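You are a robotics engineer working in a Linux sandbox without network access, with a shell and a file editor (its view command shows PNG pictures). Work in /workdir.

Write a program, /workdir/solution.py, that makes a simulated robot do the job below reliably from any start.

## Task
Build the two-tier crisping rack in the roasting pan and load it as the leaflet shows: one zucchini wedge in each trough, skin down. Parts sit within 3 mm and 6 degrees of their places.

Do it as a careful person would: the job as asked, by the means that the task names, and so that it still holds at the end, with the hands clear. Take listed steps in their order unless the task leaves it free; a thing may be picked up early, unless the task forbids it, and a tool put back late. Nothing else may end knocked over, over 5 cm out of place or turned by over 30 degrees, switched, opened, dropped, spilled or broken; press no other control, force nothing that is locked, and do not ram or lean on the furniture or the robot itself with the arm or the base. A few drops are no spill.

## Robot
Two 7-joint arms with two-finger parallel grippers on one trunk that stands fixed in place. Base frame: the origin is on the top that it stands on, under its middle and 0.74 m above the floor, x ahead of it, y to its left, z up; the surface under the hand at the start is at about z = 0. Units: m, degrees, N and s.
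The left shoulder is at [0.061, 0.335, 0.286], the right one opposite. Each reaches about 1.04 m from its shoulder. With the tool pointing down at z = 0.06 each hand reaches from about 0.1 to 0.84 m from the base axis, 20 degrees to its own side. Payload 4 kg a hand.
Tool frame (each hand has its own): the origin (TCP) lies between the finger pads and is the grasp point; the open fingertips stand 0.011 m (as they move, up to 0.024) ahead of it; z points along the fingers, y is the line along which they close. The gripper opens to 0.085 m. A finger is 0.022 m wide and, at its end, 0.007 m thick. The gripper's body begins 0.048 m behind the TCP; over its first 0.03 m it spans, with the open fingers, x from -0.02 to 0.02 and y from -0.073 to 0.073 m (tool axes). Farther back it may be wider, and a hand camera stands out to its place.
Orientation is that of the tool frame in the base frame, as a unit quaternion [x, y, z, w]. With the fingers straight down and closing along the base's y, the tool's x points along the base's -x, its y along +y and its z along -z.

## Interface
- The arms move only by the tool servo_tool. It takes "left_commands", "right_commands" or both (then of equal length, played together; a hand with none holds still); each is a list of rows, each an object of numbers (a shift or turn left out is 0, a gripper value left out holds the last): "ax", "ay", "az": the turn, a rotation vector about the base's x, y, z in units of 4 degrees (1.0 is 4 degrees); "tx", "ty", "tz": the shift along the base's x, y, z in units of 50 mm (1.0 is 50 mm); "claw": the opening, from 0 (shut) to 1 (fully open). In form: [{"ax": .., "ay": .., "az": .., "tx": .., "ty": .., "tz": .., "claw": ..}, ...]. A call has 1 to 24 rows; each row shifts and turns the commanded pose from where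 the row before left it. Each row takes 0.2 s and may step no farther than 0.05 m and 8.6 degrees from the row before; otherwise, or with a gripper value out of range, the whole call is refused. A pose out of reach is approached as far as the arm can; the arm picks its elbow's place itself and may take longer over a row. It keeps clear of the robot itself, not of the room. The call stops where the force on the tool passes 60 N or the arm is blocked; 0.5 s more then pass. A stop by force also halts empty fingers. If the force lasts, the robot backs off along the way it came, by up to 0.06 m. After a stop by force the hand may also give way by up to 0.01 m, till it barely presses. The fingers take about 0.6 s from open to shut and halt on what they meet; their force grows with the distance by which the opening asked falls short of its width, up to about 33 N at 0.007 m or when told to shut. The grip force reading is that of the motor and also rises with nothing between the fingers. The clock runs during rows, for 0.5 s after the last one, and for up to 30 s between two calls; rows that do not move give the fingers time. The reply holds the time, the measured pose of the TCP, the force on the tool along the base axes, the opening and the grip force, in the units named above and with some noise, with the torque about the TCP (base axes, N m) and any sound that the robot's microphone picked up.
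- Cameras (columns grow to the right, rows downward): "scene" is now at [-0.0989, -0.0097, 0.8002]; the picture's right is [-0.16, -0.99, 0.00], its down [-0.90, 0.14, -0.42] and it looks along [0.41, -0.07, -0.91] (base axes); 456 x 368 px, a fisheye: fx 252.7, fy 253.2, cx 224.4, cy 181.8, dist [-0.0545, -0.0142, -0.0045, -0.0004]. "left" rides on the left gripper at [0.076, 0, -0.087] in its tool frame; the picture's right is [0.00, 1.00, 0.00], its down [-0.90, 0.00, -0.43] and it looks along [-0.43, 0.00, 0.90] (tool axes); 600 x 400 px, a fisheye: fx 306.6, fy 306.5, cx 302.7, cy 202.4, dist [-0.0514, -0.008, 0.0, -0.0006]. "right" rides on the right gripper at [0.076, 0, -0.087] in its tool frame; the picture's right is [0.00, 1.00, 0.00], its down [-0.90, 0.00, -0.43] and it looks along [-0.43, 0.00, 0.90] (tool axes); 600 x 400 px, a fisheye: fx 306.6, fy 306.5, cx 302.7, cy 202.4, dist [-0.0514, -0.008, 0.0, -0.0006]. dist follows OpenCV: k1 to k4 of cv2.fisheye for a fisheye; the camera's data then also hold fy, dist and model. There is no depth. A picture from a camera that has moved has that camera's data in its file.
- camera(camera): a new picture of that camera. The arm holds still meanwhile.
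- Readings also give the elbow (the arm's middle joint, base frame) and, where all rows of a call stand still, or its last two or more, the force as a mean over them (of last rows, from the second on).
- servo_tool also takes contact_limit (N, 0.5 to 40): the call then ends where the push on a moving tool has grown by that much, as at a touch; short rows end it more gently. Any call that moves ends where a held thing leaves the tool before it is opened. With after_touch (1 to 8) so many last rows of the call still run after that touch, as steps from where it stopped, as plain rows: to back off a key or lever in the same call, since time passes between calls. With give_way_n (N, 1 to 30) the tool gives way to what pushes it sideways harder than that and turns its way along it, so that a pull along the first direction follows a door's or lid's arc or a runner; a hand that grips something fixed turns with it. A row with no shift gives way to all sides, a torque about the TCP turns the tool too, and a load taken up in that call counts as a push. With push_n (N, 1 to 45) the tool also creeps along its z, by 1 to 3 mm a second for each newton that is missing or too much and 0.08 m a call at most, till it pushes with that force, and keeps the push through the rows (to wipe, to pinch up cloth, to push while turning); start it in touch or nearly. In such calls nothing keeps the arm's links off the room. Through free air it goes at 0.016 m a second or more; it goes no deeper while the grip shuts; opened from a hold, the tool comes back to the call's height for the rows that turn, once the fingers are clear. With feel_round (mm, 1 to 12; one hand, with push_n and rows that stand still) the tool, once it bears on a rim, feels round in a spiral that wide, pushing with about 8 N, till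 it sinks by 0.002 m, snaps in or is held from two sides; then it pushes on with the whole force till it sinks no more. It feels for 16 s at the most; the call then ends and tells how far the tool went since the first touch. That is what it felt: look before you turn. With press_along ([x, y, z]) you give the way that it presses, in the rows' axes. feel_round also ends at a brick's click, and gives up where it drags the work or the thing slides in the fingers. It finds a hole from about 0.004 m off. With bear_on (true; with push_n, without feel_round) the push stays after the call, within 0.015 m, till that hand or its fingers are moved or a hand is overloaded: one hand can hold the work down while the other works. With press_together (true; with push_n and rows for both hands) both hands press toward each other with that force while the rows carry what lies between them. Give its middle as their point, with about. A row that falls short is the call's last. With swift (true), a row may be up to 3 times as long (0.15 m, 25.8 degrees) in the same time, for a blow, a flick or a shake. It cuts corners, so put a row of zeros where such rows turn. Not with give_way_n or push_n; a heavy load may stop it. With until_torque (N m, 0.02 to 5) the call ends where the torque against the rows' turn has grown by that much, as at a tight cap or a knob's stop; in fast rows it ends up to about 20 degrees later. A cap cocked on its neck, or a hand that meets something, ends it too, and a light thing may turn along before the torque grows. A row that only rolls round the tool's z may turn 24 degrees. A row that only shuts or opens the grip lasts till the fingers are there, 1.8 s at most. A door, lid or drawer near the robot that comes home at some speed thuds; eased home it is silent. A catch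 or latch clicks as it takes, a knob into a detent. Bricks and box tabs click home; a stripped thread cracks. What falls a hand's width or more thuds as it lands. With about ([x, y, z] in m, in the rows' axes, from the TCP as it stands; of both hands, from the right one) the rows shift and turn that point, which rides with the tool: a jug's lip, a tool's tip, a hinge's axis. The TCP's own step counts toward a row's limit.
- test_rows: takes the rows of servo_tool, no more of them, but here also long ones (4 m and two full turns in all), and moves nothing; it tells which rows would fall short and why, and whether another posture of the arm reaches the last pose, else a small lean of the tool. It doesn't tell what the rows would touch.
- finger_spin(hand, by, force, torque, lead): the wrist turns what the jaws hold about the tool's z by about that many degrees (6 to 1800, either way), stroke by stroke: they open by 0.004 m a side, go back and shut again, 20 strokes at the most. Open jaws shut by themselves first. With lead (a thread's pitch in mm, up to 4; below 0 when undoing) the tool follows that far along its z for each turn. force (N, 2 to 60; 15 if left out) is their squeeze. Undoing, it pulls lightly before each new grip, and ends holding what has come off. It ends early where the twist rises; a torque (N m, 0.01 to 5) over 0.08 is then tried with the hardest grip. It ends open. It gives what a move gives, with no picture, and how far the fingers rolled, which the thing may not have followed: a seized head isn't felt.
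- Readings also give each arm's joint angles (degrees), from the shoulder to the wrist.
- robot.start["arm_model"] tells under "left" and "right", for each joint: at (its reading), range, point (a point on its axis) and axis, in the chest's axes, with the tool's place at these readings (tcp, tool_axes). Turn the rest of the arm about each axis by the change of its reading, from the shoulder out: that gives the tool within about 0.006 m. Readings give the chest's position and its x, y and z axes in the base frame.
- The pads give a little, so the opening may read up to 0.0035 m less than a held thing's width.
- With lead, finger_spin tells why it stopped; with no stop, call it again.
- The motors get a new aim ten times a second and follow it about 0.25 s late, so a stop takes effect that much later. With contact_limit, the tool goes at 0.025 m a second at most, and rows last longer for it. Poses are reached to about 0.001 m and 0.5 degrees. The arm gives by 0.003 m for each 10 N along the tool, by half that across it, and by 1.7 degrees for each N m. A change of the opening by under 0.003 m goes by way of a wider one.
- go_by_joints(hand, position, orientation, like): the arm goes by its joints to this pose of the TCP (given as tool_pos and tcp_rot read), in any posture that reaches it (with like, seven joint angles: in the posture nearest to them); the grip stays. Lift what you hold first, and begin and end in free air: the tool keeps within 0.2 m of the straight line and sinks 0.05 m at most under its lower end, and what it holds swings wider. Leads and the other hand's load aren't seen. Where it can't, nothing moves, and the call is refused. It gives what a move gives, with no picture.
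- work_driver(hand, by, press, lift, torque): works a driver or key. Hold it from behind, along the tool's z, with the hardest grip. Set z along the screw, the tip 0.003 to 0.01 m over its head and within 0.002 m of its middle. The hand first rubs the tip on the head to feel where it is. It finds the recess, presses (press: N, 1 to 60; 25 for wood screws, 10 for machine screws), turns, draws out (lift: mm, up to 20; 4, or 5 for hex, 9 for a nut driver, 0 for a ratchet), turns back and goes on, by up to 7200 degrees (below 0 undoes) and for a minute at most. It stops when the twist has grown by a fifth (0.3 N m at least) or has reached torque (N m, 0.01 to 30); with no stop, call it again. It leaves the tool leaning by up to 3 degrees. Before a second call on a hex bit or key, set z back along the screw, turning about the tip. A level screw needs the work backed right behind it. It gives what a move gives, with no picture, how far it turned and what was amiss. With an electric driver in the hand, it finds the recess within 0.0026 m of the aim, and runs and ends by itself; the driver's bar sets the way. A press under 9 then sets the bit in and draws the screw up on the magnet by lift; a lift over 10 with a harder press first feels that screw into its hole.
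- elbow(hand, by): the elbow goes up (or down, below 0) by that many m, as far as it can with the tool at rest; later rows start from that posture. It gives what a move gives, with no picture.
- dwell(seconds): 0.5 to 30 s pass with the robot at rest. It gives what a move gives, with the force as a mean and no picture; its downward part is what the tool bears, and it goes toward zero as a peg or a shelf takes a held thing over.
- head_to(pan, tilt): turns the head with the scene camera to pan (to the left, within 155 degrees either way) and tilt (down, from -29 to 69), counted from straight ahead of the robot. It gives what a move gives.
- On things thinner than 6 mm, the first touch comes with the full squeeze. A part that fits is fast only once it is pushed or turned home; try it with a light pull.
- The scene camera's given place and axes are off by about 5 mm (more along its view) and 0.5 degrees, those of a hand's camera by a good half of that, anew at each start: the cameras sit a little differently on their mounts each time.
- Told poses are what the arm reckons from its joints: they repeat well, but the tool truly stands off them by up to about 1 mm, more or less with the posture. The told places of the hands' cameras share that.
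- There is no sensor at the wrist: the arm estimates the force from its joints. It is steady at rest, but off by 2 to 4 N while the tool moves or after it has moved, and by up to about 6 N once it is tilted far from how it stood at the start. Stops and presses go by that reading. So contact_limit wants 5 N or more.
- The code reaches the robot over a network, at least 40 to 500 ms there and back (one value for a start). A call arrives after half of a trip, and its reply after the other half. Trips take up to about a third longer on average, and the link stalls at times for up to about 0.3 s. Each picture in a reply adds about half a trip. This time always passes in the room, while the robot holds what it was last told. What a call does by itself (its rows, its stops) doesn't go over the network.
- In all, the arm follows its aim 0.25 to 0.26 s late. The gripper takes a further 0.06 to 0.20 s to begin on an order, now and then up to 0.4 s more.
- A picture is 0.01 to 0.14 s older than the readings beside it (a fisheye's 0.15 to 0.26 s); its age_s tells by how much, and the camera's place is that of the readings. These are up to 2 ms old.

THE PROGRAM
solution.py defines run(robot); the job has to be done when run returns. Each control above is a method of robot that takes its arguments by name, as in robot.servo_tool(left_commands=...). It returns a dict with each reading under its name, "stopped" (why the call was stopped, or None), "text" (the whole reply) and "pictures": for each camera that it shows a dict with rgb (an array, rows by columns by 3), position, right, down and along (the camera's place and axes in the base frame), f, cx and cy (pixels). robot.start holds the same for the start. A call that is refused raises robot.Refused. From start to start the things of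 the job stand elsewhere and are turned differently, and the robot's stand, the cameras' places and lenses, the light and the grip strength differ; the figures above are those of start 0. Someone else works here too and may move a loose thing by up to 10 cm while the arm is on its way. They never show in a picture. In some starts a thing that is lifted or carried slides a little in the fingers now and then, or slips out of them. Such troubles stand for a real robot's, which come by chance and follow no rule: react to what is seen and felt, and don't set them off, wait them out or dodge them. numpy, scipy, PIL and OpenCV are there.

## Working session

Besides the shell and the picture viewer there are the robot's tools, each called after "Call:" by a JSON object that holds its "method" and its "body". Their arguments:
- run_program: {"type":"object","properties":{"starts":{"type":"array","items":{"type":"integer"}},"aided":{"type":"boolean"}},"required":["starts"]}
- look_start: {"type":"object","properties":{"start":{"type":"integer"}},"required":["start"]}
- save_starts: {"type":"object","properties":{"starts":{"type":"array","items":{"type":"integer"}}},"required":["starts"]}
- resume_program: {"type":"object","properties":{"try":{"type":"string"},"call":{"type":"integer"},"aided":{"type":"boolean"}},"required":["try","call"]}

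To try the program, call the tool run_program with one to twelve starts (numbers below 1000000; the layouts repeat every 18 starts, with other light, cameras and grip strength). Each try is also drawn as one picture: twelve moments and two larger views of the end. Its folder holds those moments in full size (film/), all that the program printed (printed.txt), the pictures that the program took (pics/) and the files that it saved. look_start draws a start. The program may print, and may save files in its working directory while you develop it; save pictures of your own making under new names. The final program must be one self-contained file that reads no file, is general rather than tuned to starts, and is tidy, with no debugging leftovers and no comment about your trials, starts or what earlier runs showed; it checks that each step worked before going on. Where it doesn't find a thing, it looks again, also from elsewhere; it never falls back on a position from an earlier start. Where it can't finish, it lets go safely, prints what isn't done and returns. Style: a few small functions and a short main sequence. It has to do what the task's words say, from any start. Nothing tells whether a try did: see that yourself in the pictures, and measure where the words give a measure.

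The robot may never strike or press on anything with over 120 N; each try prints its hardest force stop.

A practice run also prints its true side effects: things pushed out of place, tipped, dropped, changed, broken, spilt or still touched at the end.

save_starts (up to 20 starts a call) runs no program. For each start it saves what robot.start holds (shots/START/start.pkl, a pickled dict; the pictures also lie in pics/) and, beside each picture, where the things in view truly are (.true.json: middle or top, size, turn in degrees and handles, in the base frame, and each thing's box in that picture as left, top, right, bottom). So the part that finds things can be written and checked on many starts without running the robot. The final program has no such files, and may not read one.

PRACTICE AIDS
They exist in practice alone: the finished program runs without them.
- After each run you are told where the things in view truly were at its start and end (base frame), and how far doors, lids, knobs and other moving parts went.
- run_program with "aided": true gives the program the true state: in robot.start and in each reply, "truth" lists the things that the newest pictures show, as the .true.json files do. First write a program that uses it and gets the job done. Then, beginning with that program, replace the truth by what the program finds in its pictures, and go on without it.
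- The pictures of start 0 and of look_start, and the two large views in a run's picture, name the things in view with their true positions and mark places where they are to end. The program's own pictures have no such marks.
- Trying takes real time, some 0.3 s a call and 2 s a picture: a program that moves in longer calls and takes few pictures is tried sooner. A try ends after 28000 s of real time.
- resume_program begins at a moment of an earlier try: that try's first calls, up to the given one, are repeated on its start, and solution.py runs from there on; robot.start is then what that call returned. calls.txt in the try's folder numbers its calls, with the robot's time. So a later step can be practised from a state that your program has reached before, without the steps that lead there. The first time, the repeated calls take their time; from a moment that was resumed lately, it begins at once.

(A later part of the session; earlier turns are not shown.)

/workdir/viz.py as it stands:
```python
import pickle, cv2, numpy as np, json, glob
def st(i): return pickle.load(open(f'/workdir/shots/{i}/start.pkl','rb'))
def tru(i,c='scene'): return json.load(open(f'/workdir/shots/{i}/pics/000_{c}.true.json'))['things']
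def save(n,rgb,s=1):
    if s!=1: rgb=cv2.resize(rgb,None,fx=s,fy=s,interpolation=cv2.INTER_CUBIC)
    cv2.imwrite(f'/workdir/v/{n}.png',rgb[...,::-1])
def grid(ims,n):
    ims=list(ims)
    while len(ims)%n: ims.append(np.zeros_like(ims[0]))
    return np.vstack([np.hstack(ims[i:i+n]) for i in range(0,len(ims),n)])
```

View /workdir/v/s0.png

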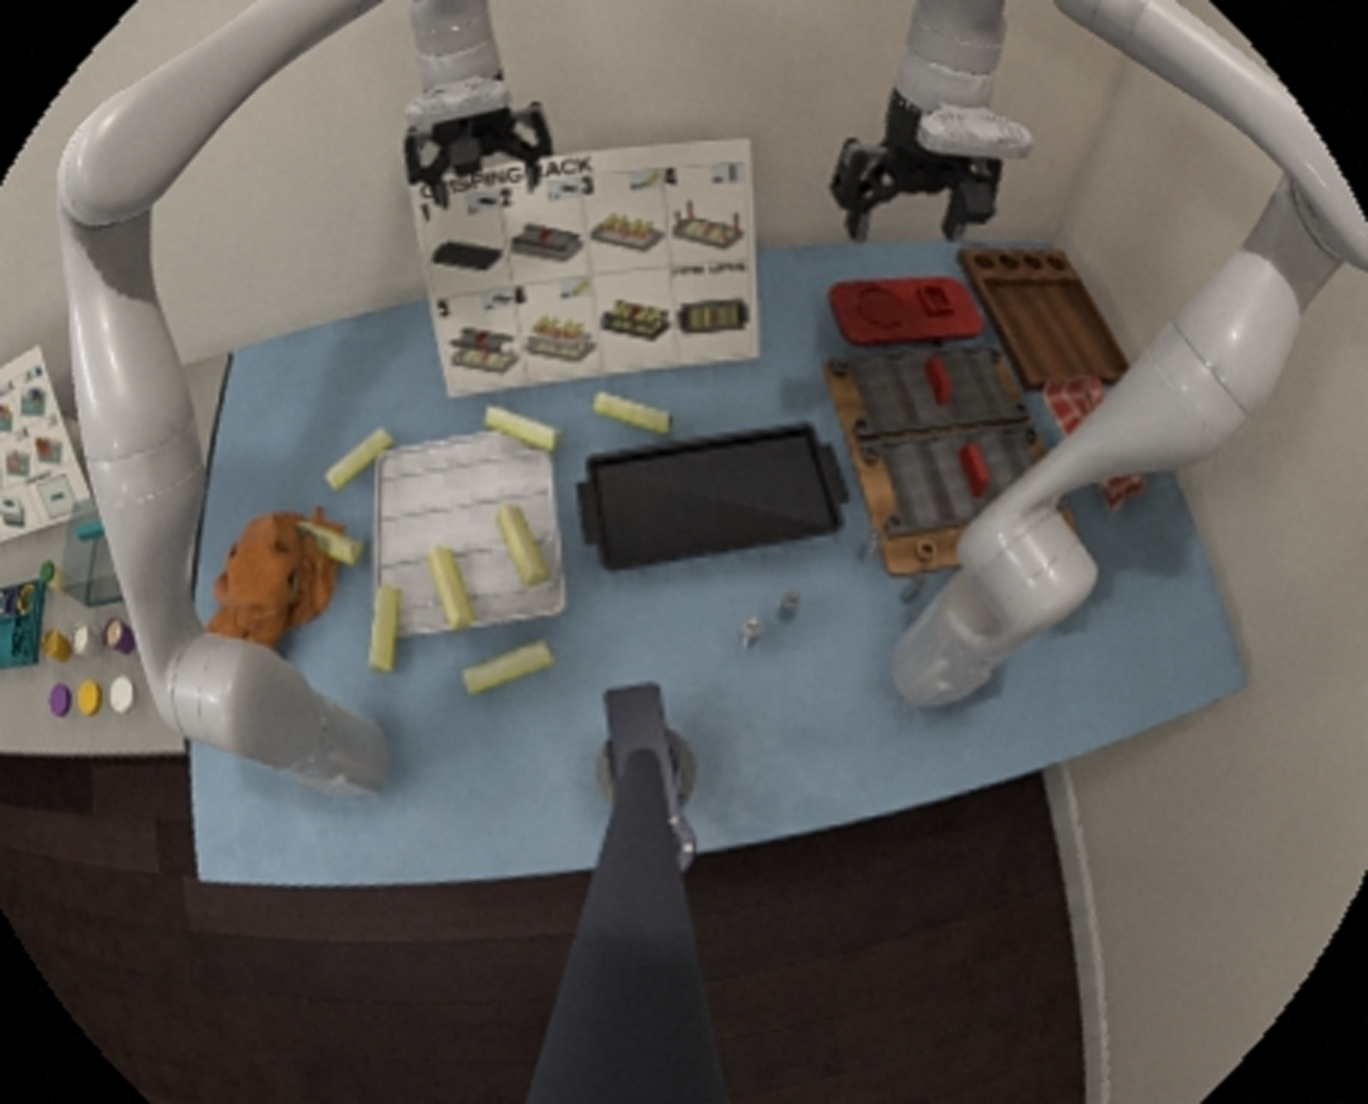

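View /workdir/v/l0.png

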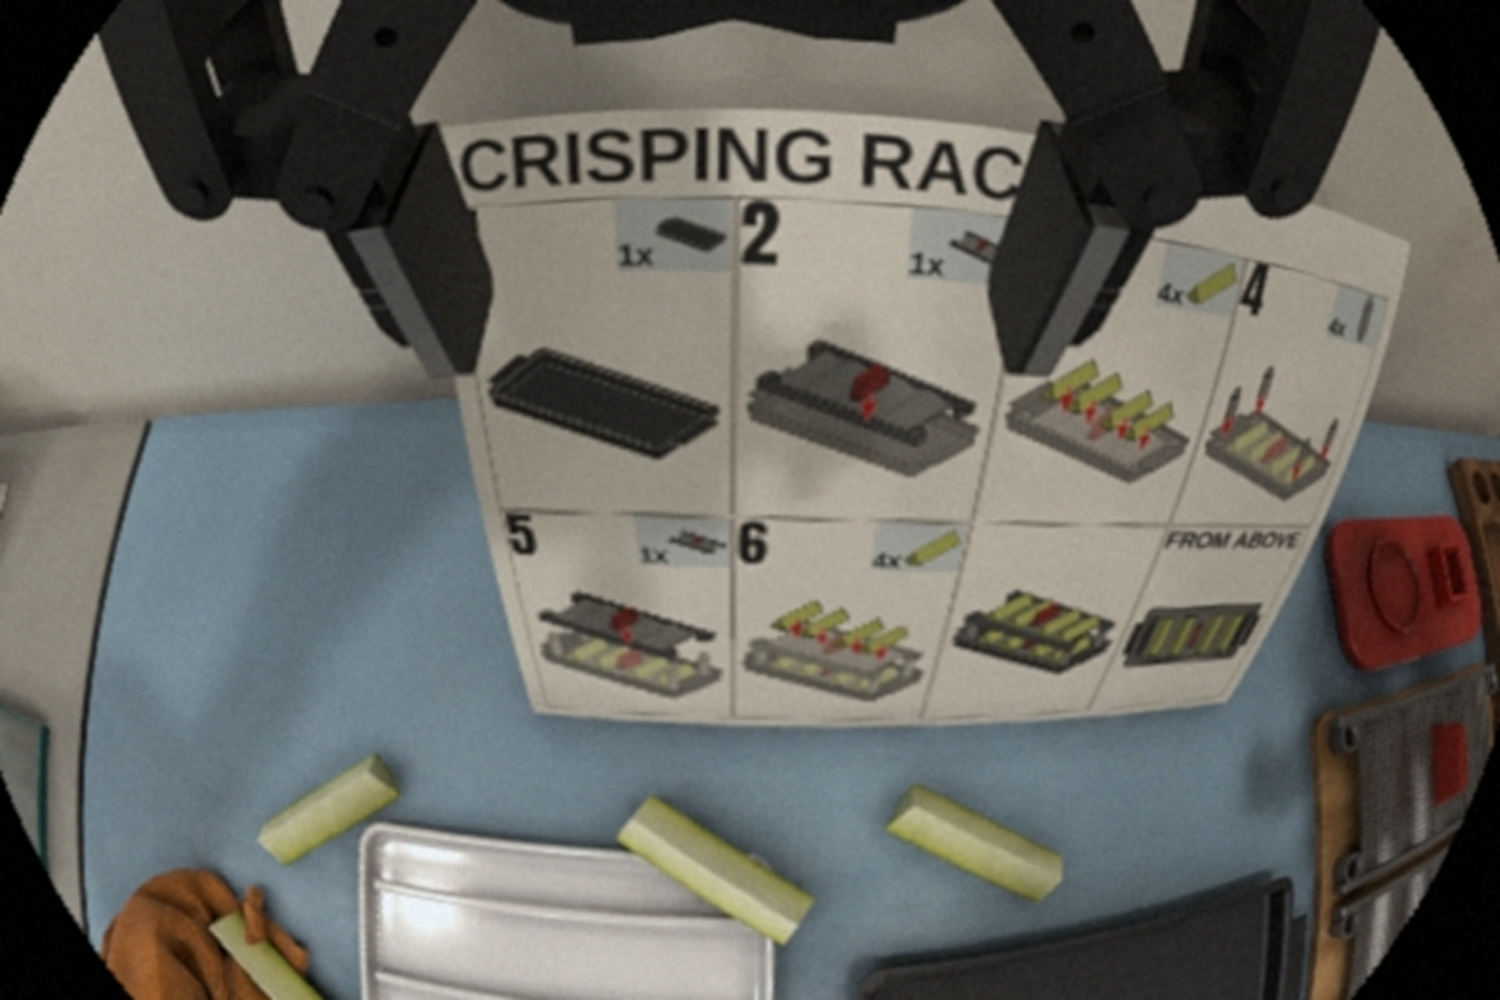

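View /workdir/v/r0.png

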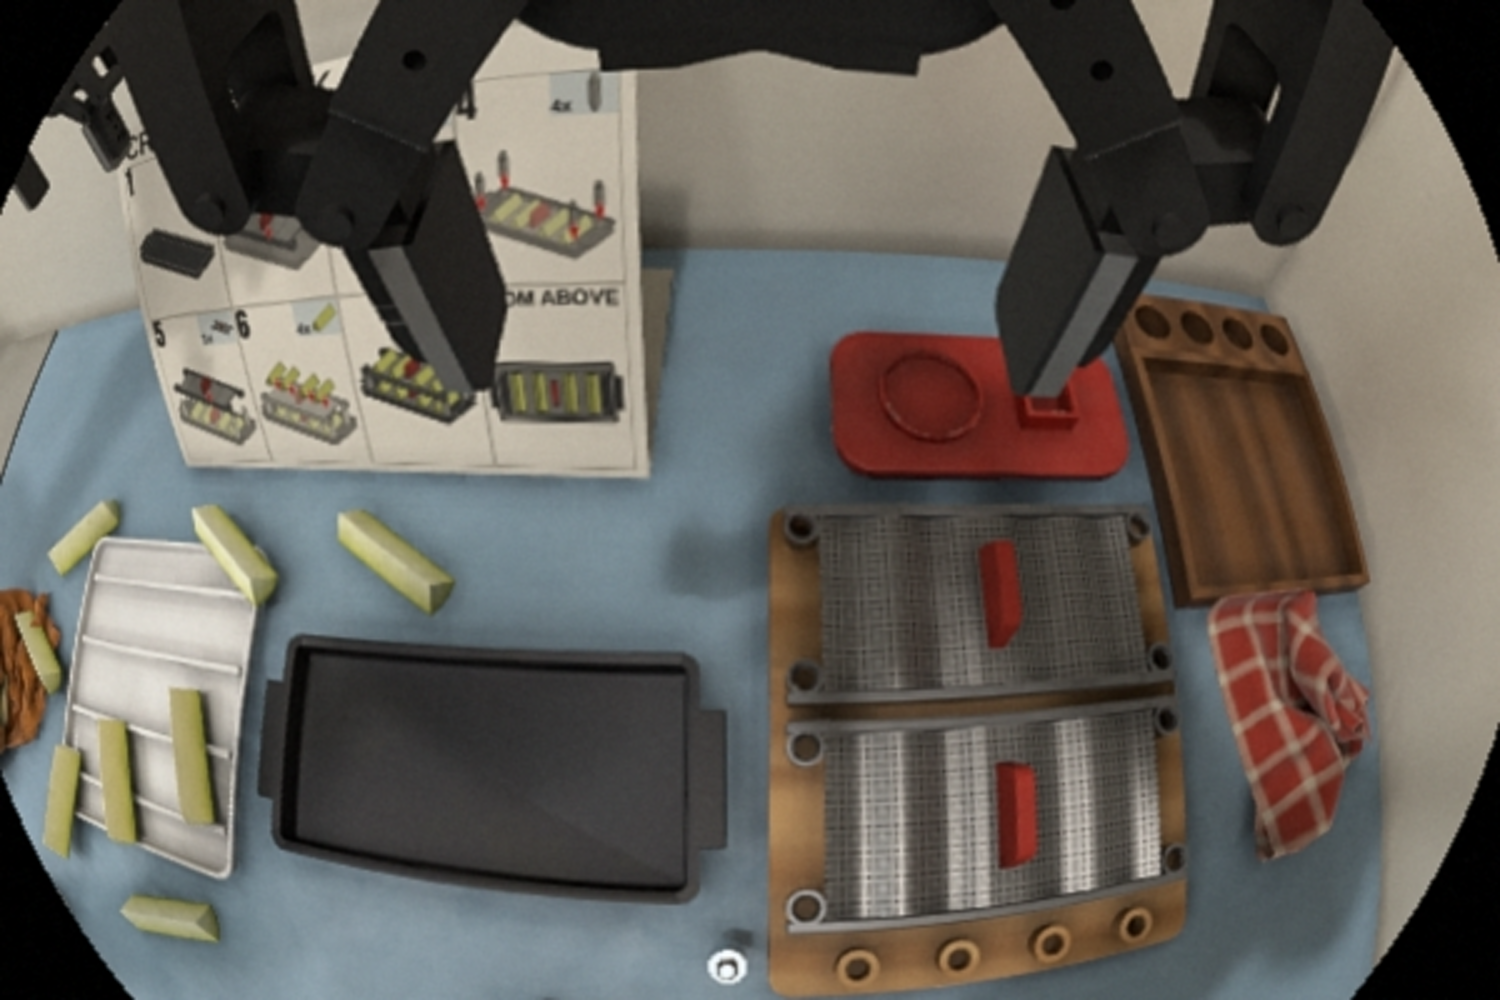

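View /workdir/v/all1.png

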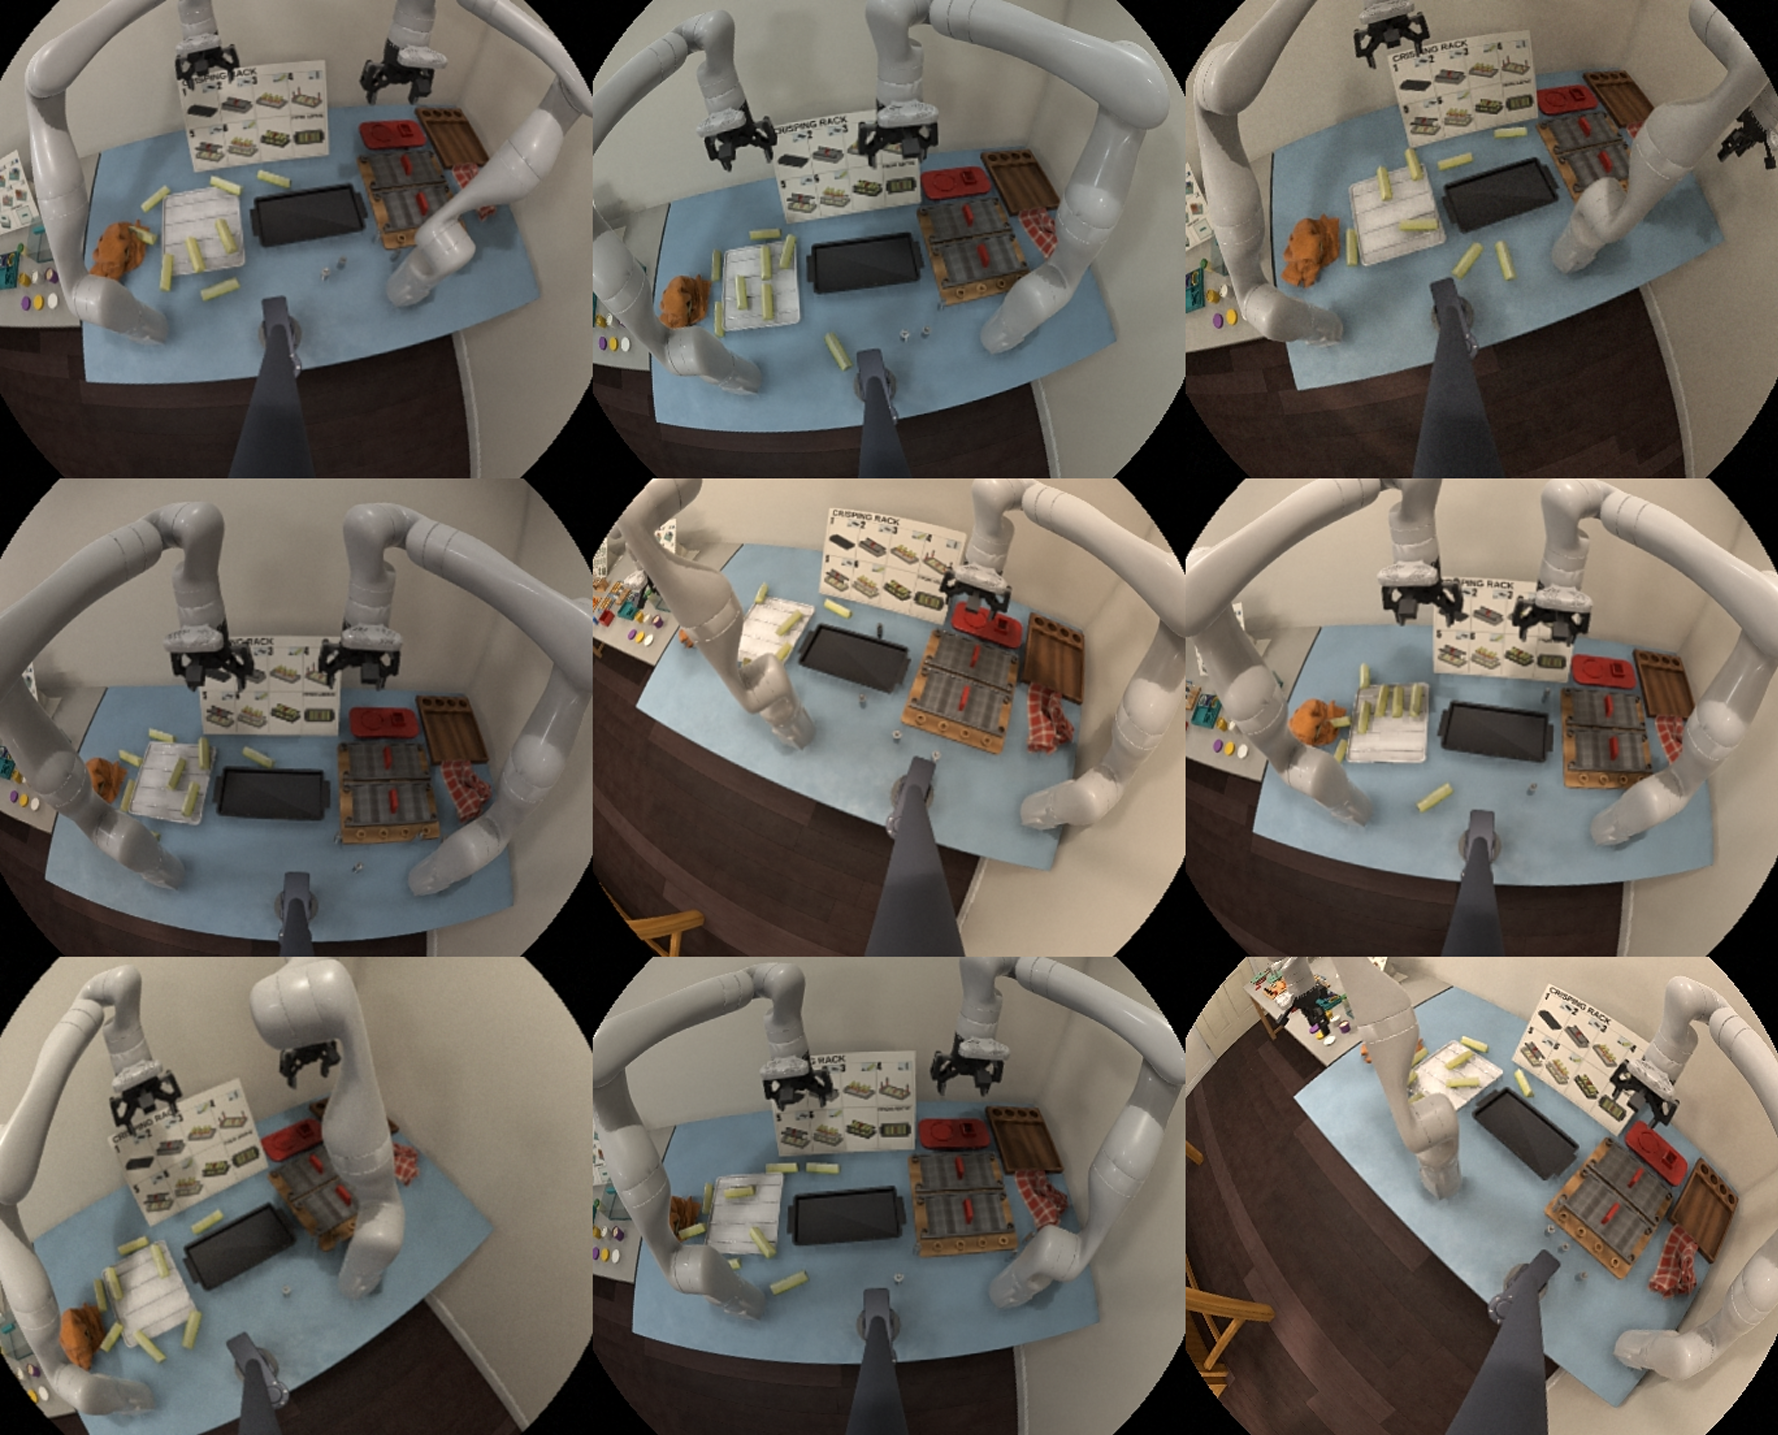

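View /workdir/v/all2.png

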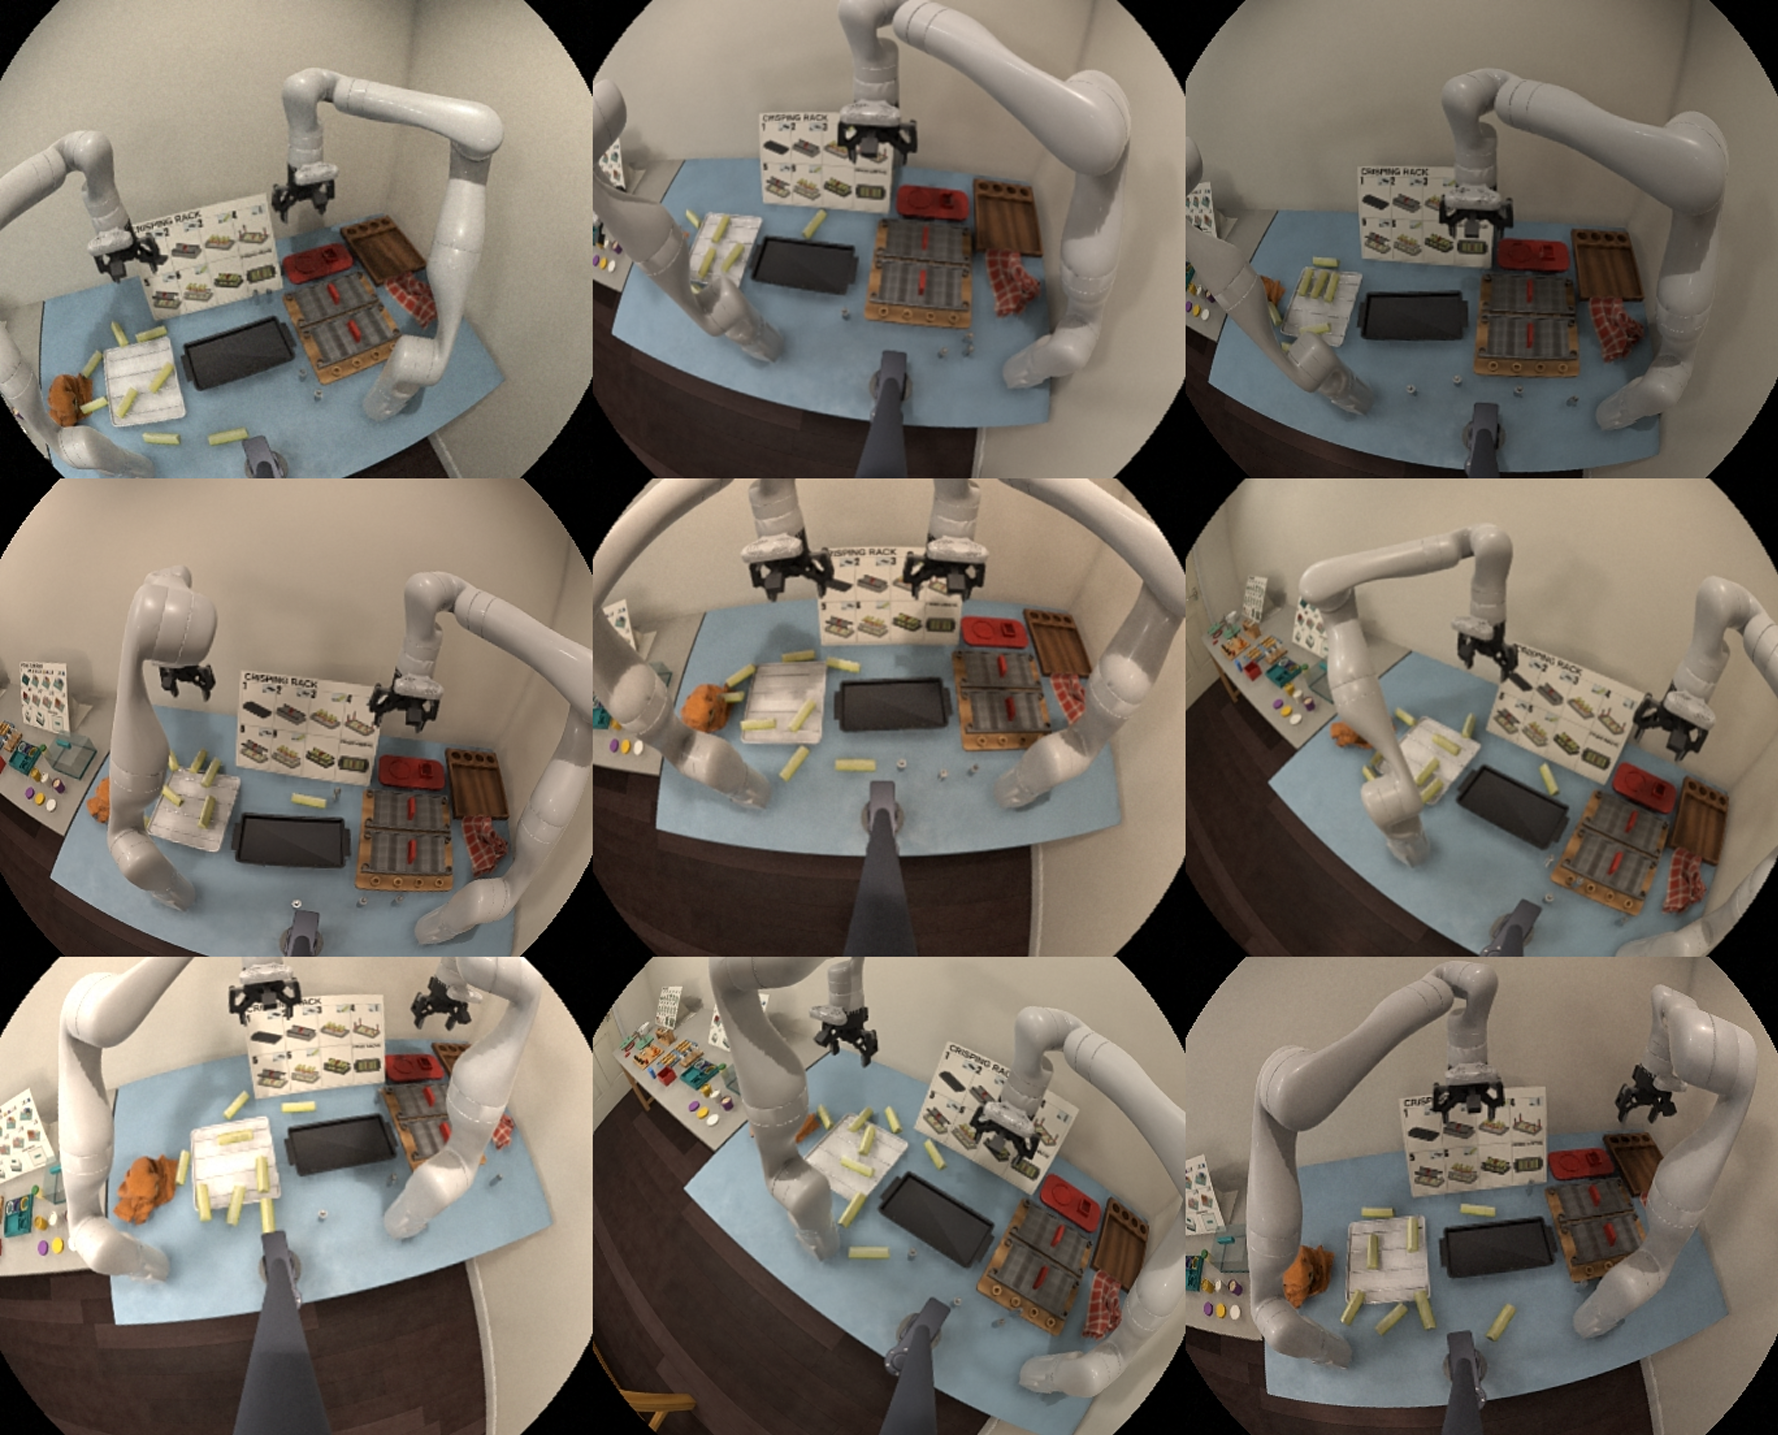

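```bash
cd /workdir; python3 -c "
from viz import *
for i in range(18):
    s=st(i)
    al={}
    for c in ['scene','left','right']:
        for t in tru(i,c): al[(t['name'],tuple(t['centre']))]=t
    print('==',i,'L',s['left_tool_pos'],s['left_tcp_rot'],'R',s['right_tool_pos'],s['right_tcp_rot'],s['head pan, tilt'],s['chest position'], s['pictures']['scene']['position'])
    print('  J',s['left_joint angles'],s['right_joint angles'])
    for n in ['roasting pan','trough tray','rack post','zucchini wedge','leaflet']:
        print('  ',n[:8],' '.join('(%d,%d,%d|%d,%d)'%(*[round(1000*x) for x in t['centre']],t['yaw'],t['tilt']) for k,t in sorted(al.items()) if k[0]==n))
    print('  sizes',{(t['name'][:5],tuple(t['size'])) for t in al.values()})
"
```

```text
== 0 L [0.5383, 0.074, 0.3271] [0.001, 1.0, 0.0, 0.0] R [0.3524, -0.2936, 0.377] [-0.001, 1.0, 0.001, 0.001] [-9.0, 65.3] [-0.0001, -0.0, 0.2859] [-0.0989 -0.0097  0.8002]
  J [15.8, 35.1, -26.0, 57.0, 14.6, 90.6, 142.7] [110.0, -30.7, 64.1, 97.7, 27.5, 95.9, 133.9]
   roasting (308,-127,12|-89,0)
   trough t (280,-450,36|-90,0) (418,-450,36|-90,0)
   rack pos (127,-131,37|111,0) (144,-323,37|140,0) (148,-179,37|-105,0) (202,-287,37|118,0)
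   zucchini (141,134,15|13,0) (201,275,29|83,3) (239,191,29|-74,1) (279,103,28|-74,0) (328,354,23|-31,4) (439,89,30|-34,0) (446,-51,15|-31,0) (448,319,15|36,0)
   leaflet (612,-22,133|-92,0)
  sizes {('leafl', (0.42, 0.193, 0.265)), ('roast', (0.316, 0.142, 0.024)), ('zucch', (0.031, 0.1, 0.029)), ('rack ', (0.019, 0.019, 0.074)), ('troug', (0.262, 0.128, 0.048))}
== 1 L [0.4214, 0.1845, 0.3646] [0.0, 1.0, 0.001, -0.001] R [0.3577, -0.1152, 0.3605] [-0.002, 1.0, 0.001, 0.0] [-10.7, 57.3] [-0.0001, -0.0001, 0.2856] [-0.0897 -0.0133  0.8095]
  J [-3.5, 13.0, -32.6, 83.2, 7.0, 85.9, 151.1] [15.8, 8.7, -23.4, 88.0, 3.4, 84.1, 140.8]
   roasting (333,-29,12|-92,0)
   trough t (280,-350,36|-90,0) (418,-350,36|-90,0)
   rack pos (105,-143,37|-78,0) (107,-91,37|-179,0) (108,-460,37|-107,0) (168,-199,37|-129,0)
   zucchini (104,75,15|111,0) (229,405,15|90,0) (259,248,28|-89,0) (298,327,27|98,4) (378,250,28|-87,0) (403,182,29|73,1) (405,423,15|-89,0) (488,253,15|-6,0)
   leaflet (610,-25,133|-90,0)
  sizes {('leafl', (0.42, 0.193, 0.265)), ('roast', (0.316, 0.142, 0.024)), ('zucch', (0.031, 0.1, 0.029)), ('rack ', (0.019, 0.019, 0.074)), ('troug', (0.262, 0.128, 0.048))}
== 2 L [0.4586, -0.0316, 0.3974] [0.0, 1.0, 0.0, 0.0] R [0.0621, -0.6768, 0.3777] [0.0, 1.0, 0.0, 0.0] [-17.6, 68.8] [-0.0, -0.0, 0.2859] [-0.1055 -0.0172  0.7967]
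  J [42.0, 33.4, -0.2, 43.8, 0.1, 102.8, 137.9] [-84.2, 4.3, 6.3, 89.0, -0.5, 86.7, -89.5]
   roasting (276,-219,12|-87,0)
   trough t (280,-550,36|-90,0) (418,-550,36|-90,0)
   rack pos (123,-605,37|3,0) (129,-644,37|-114,0) (149,-402,37|42,0) (267,-712,37|54,0)
   zucchini (97,-167,15|87,0) (127,-76,15|37,0) (254,213,15|-98,0) (257,16,22|-17,24) (407,83,28|-91,3) (421,-129,15|2,0) (439,-12,29|-88,3) (475,-321,15|171,0)
   leaflet (610,-225,133|-90,0)
  sizes {('leafl', (0.42, 0.193, 0.265)), ('roast', (0.316, 0.142, 0.024)), ('zucch', (0.031, 0.1, 0.029)), ('rack ', (0.019, 0.019, 0.074)), ('troug', (0.262, 0.128, 0.048))}
== 3 L [0.3405, 0.1601, 0.392] [0.0, 1.0, 0.0, 0.0] R [0.3623, -0.0998, 0.3829] [0.0, 1.0, 0.0, 0.0] [2.3, 50.1] [-0.0, -0.0001, 0.2858] [-0.0809  0.0031  0.8191]
  J [17.4, 2.3, -14.2, 88.6, 0.6, 89.2, 148.3] [20.9, 10.1, -20.0, 82.1, 3.4, 88.4, 139.3]
   roasting (310,75,12|-90,0)
   trough t (280,-250,36|-90,0) (418,-250,36|-90,0)
   rack pos (98,-145,37|25,0) (147,-396,9|70,90) (166,-305,37|81,0) (180,-98,37|-78,0)
   zucchini (156,423,15|-7,0) (267,507,15|-92,0) (274,298,28|-96,0) (351,358,28|80,0) (394,532,22|-21,9) (426,285,28|103,3) (431,121,15|153,0) (492,445,15|166,0)
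   leaflet 
  sizes {('zucch', (0.031, 0.1, 0.029)), ('roast', (0.316, 0.142, 0.024)), ('rack ', (0.019, 0.019, 0.074)), ('rack ', (0.28, 0.316, 0.026)), ('troug', (0.262, 0.128, 0.048))}
== 4 L [0.1683, 0.6618, 0.3306] [0.0, 1.0, -0.001, 0.0] R [0.3764, 0.0058, 0.2672] [0.0, 1.0, 0.0, 0.0] [19.9, 68.8] [0.0001, 0.0001, 0.2858] [-0.1062  0.0194  0.7966]
  J [-52.3, 5.4, 22.2, 96.7, -2.1, 78.3, -105.2] [45.4, 22.8, -1.7, 85.3, 0.7, 72.0, 132.8]
   roasting (310,275,12|-90,0)
   trough t (280,-50,36|-90,0) (418,-50,36|-90,0)
   rack pos (104,-23,37|-108,0) (122,81,37|-21,0) (181,193,37|169,0) (404,228,37|-7,0)
   zucchini (145,468,15|-4,0) (152,565,23|-75,10) (230,721,15|-104,0) (237,483,29|-101,6) (356,738,23|-25,20) (359,515,28|75,0) (452,682,29|113,18) (465,391,15|-15,0)
   leaflet 
  sizes {('zucch', (0.031, 0.1, 0.029)), ('roast', (0.316, 0.142, 0.024)), ('rack ', (0.019, 0.019, 0.074)), ('rack ', (0.28, 0.316, 0.026)), ('troug', (0.262, 0.128, 0.048))}
== 5 L [0.3508, 0.1359, 0.3887] [0.0, 1.0, 0.0, 0.001] R [0.3618, -0.102, 0.3487] [0.0, 1.0, 0.0, 0.0] [4.8, 59.8] [0.0001, 0.0002, 0.2858] [-0.0916  0.0057  0.8065]
  J [10.8, 5.9, -25.7, 85.9, 2.6, 88.7, 143.6] [21.1, 10.2, -19.3, 88.1, 3.4, 82.3, 139.5]
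   roasting (319,-21,12|-94,0)
   trough t (280,-350,36|-90,0) (418,-350,36|-90,0)
   rack pos (110,-471,37|38,0) (110,-419,37|-33,0) (151,-118,37|72,0) (432,-157,37|-148,0)
   zucchini (119,125,15|-139,0) (200,420,15|81,0) (302,454,25|12,7) (326,364,28|-85,0) (386,321,28|-87,0) (387,272,28|-80,0) (396,218,28|-85,0) (477,406,23|-69,10)
   leaflet (610,-25,133|-90,0)
  sizes {('leafl', (0.42, 0.193, 0.265)), ('roast', (0.316, 0.142, 0.024)), ('zucch', (0.031, 0.1, 0.029)), ('rack ', (0.019, 0.019, 0.074)), ('troug', (0.262, 0.128, 0.048))}
== 6 L [0.4569, -0.0527, 0.3972] [-0.001, 1.0, 0.0, 0.0] R [0.434, -0.4222, 0.3602] [-0.001, 1.0, 0.0, 0.001] [-32.4, 54.0] [0.0, -0.0001, 0.2859] [-0.0965 -0.0404  0.8139]
  J [44.1, 36.0, 0.7, 39.2, -0.4, 104.8, 136.3] [42.1, 20.5, 79.9, 87.4, -20.1, 88.9, -142.3]
   roasting (310,-125,12|-90,0)
   trough t (280,-450,36|-90,0) (418,-450,36|-90,0)
   rack pos (116,-417,37|162,0) (125,-161,37|-169,0) (164,-345,37|116,0) (199,-297,37|-88,0)
   zucchini (162,96,23|46,13) (169,226,25|108,12) (243,324,23|-157,11) (379,321,15|83,0) (381,96,28|-92,0) (384,255,28|-89,0) (432,-79,15|-174,0) (479,157,15|173,0)
   leaflet (610,-125,133|-90,0)
  sizes {('leafl', (0.42, 0.193, 0.265)), ('roast', (0.316, 0.142, 0.024)), ('zucch', (0.031, 0.1, 0.029)), ('rack ', (0.019, 0.019, 0.074)), ('troug', (0.262, 0.128, 0.048))}
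== 7 L [0.4356, 0.1472, 0.2951] [0.0, 1.0, 0.0, 0.0] R [0.4137, -0.2013, 0.3413] [0.0, 1.0, 0.001, 0.001] [-2.8, 60.1] [-0.0001, -0.0, 0.2859] [-0.0918 -0.0034  0.8061]
  J [-1.9, 20.2, -38.8, 88.9, 12.9, 75.5, 141.6] [-26.9, 18.0, -62.9, 88.9, 16.1, 82.8, 143.1]
   roasting (294,73,12|-87,0)
   trough t (280,-250,36|-90,0) (418,-250,36|-90,0)
   rack pos (109,-53,37|-173,0) (144,-347,37|-144,0) (183,-104,37|147,0) (186,-411,37|113,0)
   zucchini (117,220,15|-155,0) (160,415,15|10,0) (223,299,28|131,3) (260,542,23|-167,8) (372,515,15|98,0) (387,396,20|-176,0) (458,141,15|172,0) (467,268,15|179,0)
   leaflet (610,75,133|-90,0)
  sizes {('leafl', (0.42, 0.193, 0.265)), ('roast', (0.316, 0.142, 0.024)), ('zucch', (0.031, 0.1, 0.029)), ('rack ', (0.019, 0.019, 0.074)), ('troug', (0.262, 0.128, 0.048))}
== 8 L [0.0682, 0.8052, 0.2975] [0.0, 1.0, 0.0, 0.0] R [0.3715, 0.0591, 0.2921] [0.0, 1.0, 0.0, 0.0] [43.3, 68.8] [0.0, -0.0, 0.2859] [-0.1183  0.0392  0.7967]
  J [-72.8, 24.2, 25.4, 79.2, -10.3, 78.9, -81.7] [52.1, 26.8, 1.5, 74.2, -0.7, 79.1, 129.4]
   roasting (318,272,12|-93,0)
   trough t (280,-50,36|-90,0) (418,-50,36|-90,0)
   rack pos (101,-89,37|-5,0) (125,-11,37|-115,0) (134,42,37|140,0) (192,67,49|-76,0)
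   zucchini (158,584,23|77,11) (168,503,25|87,12) (199,654,29|100,3) (299,723,15|96,0) (322,521,28|48,0) (383,599,28|-94,0) (457,387,15|151,0) (482,623,15|12,0)
   leaflet 
  sizes {('zucch', (0.031, 0.1, 0.029)), ('roast', (0.316, 0.142, 0.024)), ('rack ', (0.019, 0.019, 0.074)), ('rack ', (0.28, 0.316, 0.026)), ('troug', (0.262, 0.128, 0.048))}
== 9 L [0.4365, 0.1458, 0.313] [-0.001, 1.0, -0.001, 0.0] R [0.4737, -0.2673, 0.3267] [0.0, 1.0, 0.002, -0.001] [-20.5, 43.8] [-0.0002, 0.0001, 0.2858] [-0.0806 -0.0297  0.828 ]
  J [-4.0, 20.4, -42.6, 86.1, 13.9, 78.8, 140.5] [-36.9, 34.2, -79.1, 83.6, 33.3, 89.1, 139.4]
   roasting (336,-32,12|-87,0)
   trough t (280,-350,36|-90,0) (418,-350,36|-90,0)
   rack pos (141,-185,37|64,0) (208,-170,37|151,0) (477,-171,37|9,0) (485,-133,37|-10,0)
   zucchini (114,62,15|-1,0) (143,238,15|169,0) (259,320,28|-131,0) (269,436,17|17,4) (318,199,28|43,4) (408,432,15|-134,0) (472,208,15|6,0) (492,318,22|-67,9)
   leaflet (613,-18,133|-91,0)
  sizes {('leafl', (0.42, 0.193, 0.265)), ('roast', (0.316, 0.142, 0.024)), ('zucch', (0.031, 0.1, 0.029)), ('rack ', (0.019, 0.019, 0.074)), ('troug', (0.262, 0.128, 0.048))}
== 10 L [0.169, 0.663, 0.3111] [0.0, 1.0, 0.001, 0.0] R [0.3689, 0.0721, 0.3717] [0.0, 1.0, 0.0, -0.001] [6.4, 56.9] [-0.0002, 0.0, 0.2858] [-0.0884  0.0079  0.8101]
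  J [-48.0, 6.2, 27.1, 99.7, -2.9, 74.7, -104.3] [54.9, 27.3, 4.9, 58.6, -2.3, 94.2, 129.3]
   roasting (302,285,12|-90,0)
   trough t (280,-50,36|-90,0) (418,-50,36|-90,0)
   rack pos (95,-115,37|-35,0) (103,-178,37|-1,0) (138,-176,37|-155,0) (168,132,37|-171,0)
   zucchini (155,585,15|159,0) (184,706,25|-129,19) (257,601,28|86,0) (290,514,28|71,0) (292,752,24|178,1) (383,599,28|-94,0) (419,743,15|-29,0) (446,285,15|69,0)
   leaflet Traceback (most recent call last):
  File "<string>", line 12, in <module>
    print('  sizes',{(t['name'][:5],tuple(t['size'])) for t in al.values()})
                                          ~^^^^^^^^
KeyError: 'size'
```

Call:
{"method": "look_start", "body": {"start": 3}}

```text
t: 0.0
left_tool_pos: [0.3405, 0.1601, 0.392]
left_tcp_rot: [0.0, 1.0, 0.0, 0.0]
left_contact_force: [0.0, 0.0, 0.0]
left_ft_torque: [0.0, 0.0, 0.0]
left_grip_width: 0.0853
left_grasp_force: 0.1
left_joint angles: [17.4, 2.3, -14.2, 88.6, 0.6, 89.2, 148.3]
left_elbow: [0.077, 0.331, 0.7061]
right_tool_pos: [0.3623, -0.0998, 0.3829]
right_tcp_rot: [0.0, 1.0, 0.0, 0.0]
right_contact_force: [0.0, 0.0, 0.0]
right_ft_torque: [0.0, 0.0, 0.0]
right_grip_width: 0.0853
right_grasp_force: 0.1
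right_joint angles: [20.9, 10.1, -20.0, 82.1, 3.4, 88.4, 139.3]
right_elbow: [0.1289, -0.3099, 0.701]
chest position: [-0.0, -0.0001, 0.2858]
chest axes: [[1.0, 0.0, 0.0], [0.0, 1.0, 0.0], [0.0, 0.0, 1.0]]
head pan, tilt: [2.3, 50.1]
pictures: runs/002_start3/pics/000_scene.png, runs/002_start3/pics/000_right.png, runs/002_start3/pics/000_left.png
```

```bash
cd /workdir; python3 -c "
from viz import *
for i in range(10,18):
    s=st(i)
    al={}
    for c in ['scene','left','right']:
        for t in tru(i,c):
            if 'centre' not in t or 'size' not in t: print('ODD',t); continue
            al[(t['name'],tuple(t['centre']))]=t
    print('==',i,'L',s['left_tool_pos'],'R',s['right_tool_pos'],s['head pan, tilt'])
    print('  J',s['left_joint angles'],s['right_joint angles'])
    for n in ['roasting pan','trough tray','rack post','zucchini wedge','leaflet']:
        print('  ',n[:8],' '.join('(%d,%d,%d|%d,%d)'%(*[round(1000*x) for x in t['centre']],t['yaw'],t['tilt']) for k,t in sorted(al.items()) if k[0]==n))
    print('  other',[t for t in al.values() if t['name'] not in ['roasting pan','trough tray','rack post','zucchini wedge','leaflet']])
"
```

```text
ODD {'name': 'orange t-shirt', 'centre': [0.281, 0.836, 0.032], 'corners': [[0.182, 0.881, 0.002], [0.312, 0.738, 0.006], [0.381, 0.792, 0.012], [0.234, 0.954, 0.008]], 'top_z': 0.112, 'own_corners': [[0.359, 0.84, 0.001], [0.288, 0.832, 0.001], [0.232, 0.934, 0.001], [0.34, 0.757, 0.001]], 'lies_open': 0.2, 'neck': [0.199, 0.86, 0.005]}
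ODD {'name': 'orange t-shirt', 'centre': [0.281, 0.836, 0.032], 'corners': [[0.182, 0.881, 0.002], [0.312, 0.738, 0.006], [0.381, 0.792, 0.012], [0.234, 0.954, 0.008]], 'top_z': 0.112, 'own_corners': [[0.359, 0.84, 0.001], [0.288, 0.832, 0.001], [0.232, 0.934, 0.001], [0.34, 0.757, 0.001]], 'lies_open': 0.2, 'neck': [0.199, 0.86, 0.005], 'box': [349, 132, 488, 267]}
ODD {'name': 'orange t-shirt', 'centre': [0.281, 0.836, 0.032], 'corners': [[0.182, 0.881, 0.002], [0.312, 0.738, 0.006], [0.381, 0.792, 0.012], [0.234, 0.954, 0.008]], 'top_z': 0.112, 'own_corners': [[0.359, 0.84, 0.001], [0.288, 0.832, 0.001], [0.232, 0.934, 0.001], [0.34, 0.757, 0.001]], 'lies_open': 0.2, 'neck': [0.199, 0.86, 0.005], 'box': [566, 62, 621, 165]}
== 10 L [0.169, 0.663, 0.3111] R [0.3689, 0.0721, 0.3717] [6.4, 56.9]
  J [-48.0, 6.2, 27.1, 99.7, -2.9, 74.7, -104.3] [54.9, 27.3, 4.9, 58.6, -2.3, 94.2, 129.3]
   roasting (302,285,12|-90,0)
   trough t (280,-50,36|-90,0) (418,-50,36|-90,0)
   rack pos (95,-115,37|-35,0) (103,-178,37|-1,0) (138,-176,37|-155,0) (168,132,37|-171,0)
   zucchini (155,585,15|159,0) (184,706,25|-129,19) (257,601,28|86,0) (290,514,28|71,0) (292,752,24|178,1) (383,599,28|-94,0) (419,743,15|-29,0) (446,285,15|69,0)
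   leaflet 
  other []
ODD {'name': 'orange t-shirt', 'centre': [0.282, 0.786, 0.032], 'corners': [[0.183, 0.83, 0.002], [0.35, 0.686, 0.004], [0.381, 0.734, 0.004], [0.235, 0.904, 0.008]], 'top_z': 0.111, 'own_corners': [[0.361, 0.79, 0.001], [0.289, 0.782, 0.001], [0.233, 0.884, 0.001], [0.335, 0.708, 0.001]], 'lies_open': 0.2, 'neck': [0.198, 0.808, 0.005], 'box': [56, 211, 78, 238]}
ODD {'name': 'orange t-shirt', 'centre': [0.282, 0.786, 0.032], 'corners': [[0.183, 0.83, 0.002], [0.35, 0.686, 0.004], [0.381, 0.734, 0.004], [0.235, 0.904, 0.008]], 'top_z': 0.111, 'own_corners': [[0.361, 0.79, 0.001], [0.289, 0.782, 0.001], [0.233, 0.884, 0.001], [0.335, 0.708, 0.001]], 'lies_open': 0.2, 'neck': [0.198, 0.808, 0.005], 'box': [236, 104, 402, 254]}
ODD {'name': 'orange t-shirt', 'centre': [0.282, 0.786, 0.032], 'corners': [[0.183, 0.83, 0.002], [0.35, 0.686, 0.004], [0.381, 0.734, 0.004], [0.235, 0.904, 0.008]], 'top_z': 0.111, 'own_corners': [[0.361, 0.79, 0.001], [0.289, 0.782, 0.001], [0.233, 0.884, 0.001], [0.335, 0.708, 0.001]], 'lies_open': 0.2, 'neck': [0.198, 0.808, 0.005], 'box': [584, 84, 621, 168]}
== 11 L [0.2113, 0.7811, 0.2899] R [0.3735, 0.0461, 0.3142] [4.5, 48.4]
  J [-60.7, 23.8, 16.7, 80.0, -6.8, 77.1, -102.4] [49.9, 25.1, -0.3, 72.8, 0.2, 82.2, 129.8]
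   roasting (321,224,12|-83,0)
   trough t (280,-100,36|-90,0) (418,-100,36|-90,0)
   rack pos (96,-209,37|-124,0) (99,181,37|39,0) (122,-75,37|104,0) (139,74,37|155,0)
   zucchini (131,441,15|-179,0) (154,561,15|-179,0) (229,507,28|-158,0) (250,687,23|-40,5) (378,500,28|-87,0) (383,549,28|-94,0) (384,605,28|-89,0) (482,565,15|-179,0)
   leaflet 
  other []
== 12 L [0.4986, 0.3806, 0.295] R [0.4398, -0.133, 0.339] [10.1, 43.9]
  J [35.4, 28.6, 66.7, 87.0, -26.2, 81.7, -147.6] [-0.8, 20.6, -41.1, 80.5, 13.4, 83.8, 140.1]
   roasting (281,73,12|-83,0)
   trough t (280,-250,36|-90,0) (418,-250,36|-90,0)
   rack pos (98,28,37|-109,0) (125,-127,37|-4,0) (133,-217,37|-33,0) (436,-30,37|-115,0)
   zucchini (203,508,15|88,0) (318,324,28|94,0) (323,554,18|103,4) (348,457,26|-22,7) (424,47,15|-3,0) (452,356,29|-96,3) (475,507,25|131,12) (492,414,24|-90,11)
   leaflet 
  other [{'name': 'draining platter', 'centre': [0.331, 0.373, 0.008], 'size': [0.232, 0.256, 0.015], 'yaw': -89.0, 'tilt': 0, 'foot_top_z': [0.0, 0.015], 'box': [486, -7, 616, 169]}]
== 13 L [0.3427, 0.1551, 0.3937] R [0.3582, -0.1115, 0.3697] [-0.5, 64.5]
  J [13.2, 3.2, -19.6, 87.5, 1.1, 89.5, 147.2] [14.7, 9.2, -25.6, 85.9, 4.0, 85.9, 140.1]
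   roasting (304,-30,12|-88,0)
   trough t (280,-350,36|-90,0) (418,-350,36|-90,0)
   rack pos (101,-146,37|125,0) (110,-223,37|12,0) (121,-441,37|123,0) (127,-46,37|-148,0)
   zucchini (139,67,15|-1,0) (140,228,15|56,0) (246,339,25|-173,7) (270,216,28|-120,0) (331,452,27|175,12) (407,430,23|-152,10) (434,109,22|170,9) (473,253,15|7,0)
   leaflet (610,-25,133|-90,0)
  other []
== 14 L [0.4237, 0.3403, 0.3352] R [0.3686, -0.0752, 0.3901] [32.3, 46.2]
  J [120.8, -43.1, 73.1, 94.7, 41.4, 98.0, 133.5] [39.3, 11.8, 0.0, 77.9, 0.0, 90.3, 140.6]
   roasting (310,175,12|-90,0)
   trough t (280,-150,36|-90,0) (418,-150,36|-90,0)
   rack pos (115,-31,37|-145,0) (136,-238,37|-34,0) (183,-77,49|-6,0) (208,15,37|-42,0)
   zucchini (162,564,15|164,0) (219,394,28|-93,3) (251,615,15|101,0) (271,442,28|91,0) (387,455,21|-5,18) (406,638,22|-12,9) (446,124,15|136,0) (489,435,23|-69,10)
   leaflet (611,176,133|-89,0)
  other []
== 15 L [0.4551, -0.0634, 0.3664] R [0.424, -0.4625, 0.3456] [-11.0, 68.8]
  J [47.1, 35.9, 6.0, 45.0, -3.5, 99.2, 137.2] [21.5, 13.1, 53.3, 89.1, -10.6, 82.9, -147.6]
   roasting (306,-230,12|-89,0)
   trough t (280,-550,36|-90,0) (418,-550,36|-90,0)
   rack pos (103,-673,37|66,0) (106,-124,37|-150,0) (164,-326,37|67,0) (435,-375,37|39,0)
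   zucchini (133,7,22|-95,9) (179,82,29|67,18) (205,166,29|92,3) (252,2,28|-95,0) (324,224,15|-105,0) (383,60,21|-1,22) (456,-136,15|174,0) (502,48,15|46,0)
   leaflet (610,-225,133|-90,0)
  other []
== 16 L [0.3823, 0.462, 0.3176] R [0.3709, 0.0649, 0.2665] [34.7, 60.8]
  J [4.9, 5.8, 30.6, 99.2, -3.0, 75.8, -153.7] [51.7, 28.2, 0.2, 76.6, -0.1, 75.2, 128.4]
   roasting (280,120,12|-91,0)
   trough t (280,-200,36|-90,0) (418,-200,36|-90,0)
   rack pos (108,-33,37|180,0) (117,-152,37|59,0) (151,119,37|-63,0) (164,-180,37|-50,0)
   zucchini (106,214,15|35,0) (172,317,25|-87,13) (289,386,28|-173,0) (378,418,28|112,0) (389,593,15|151,0) (434,484,29|-88,3) (461,228,15|-33,0) (502,405,15|-40,0)
   leaflet (610,125,133|-90,0)
  other []
== 17 L [0.4524, -0.0795, 0.3469] R [0.409, -0.4755, 0.3554] [-8.6, 53.5]
  J [45.3, 37.3, -1.8, 46.1, 1.0, 96.5, 133.3] [18.3, 10.9, 51.0, 89.0, -8.5, 84.1, -146.9]
   roasting (309,-133,12|-91,0)
   trough t (280,-450,36|-90,0) (418,-450,36|-90,0)
   rack pos (141,-589,37|-67,0) (149,-320,37|-51,0) (191,-516,49|30,0) (476,-260,37|-76,0)
   zucchini (103,-103,15|-131,0) (146,170,15|-140,0) (157,79,24|100,11) (178,270,26|56,16) (340,212,28|-91,0) (378,96,28|-93,0) (442,-98,15|-16,0) (477,199,15|-9,0)
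   leaflet (613,-119,133|-91,0)
  other []
```

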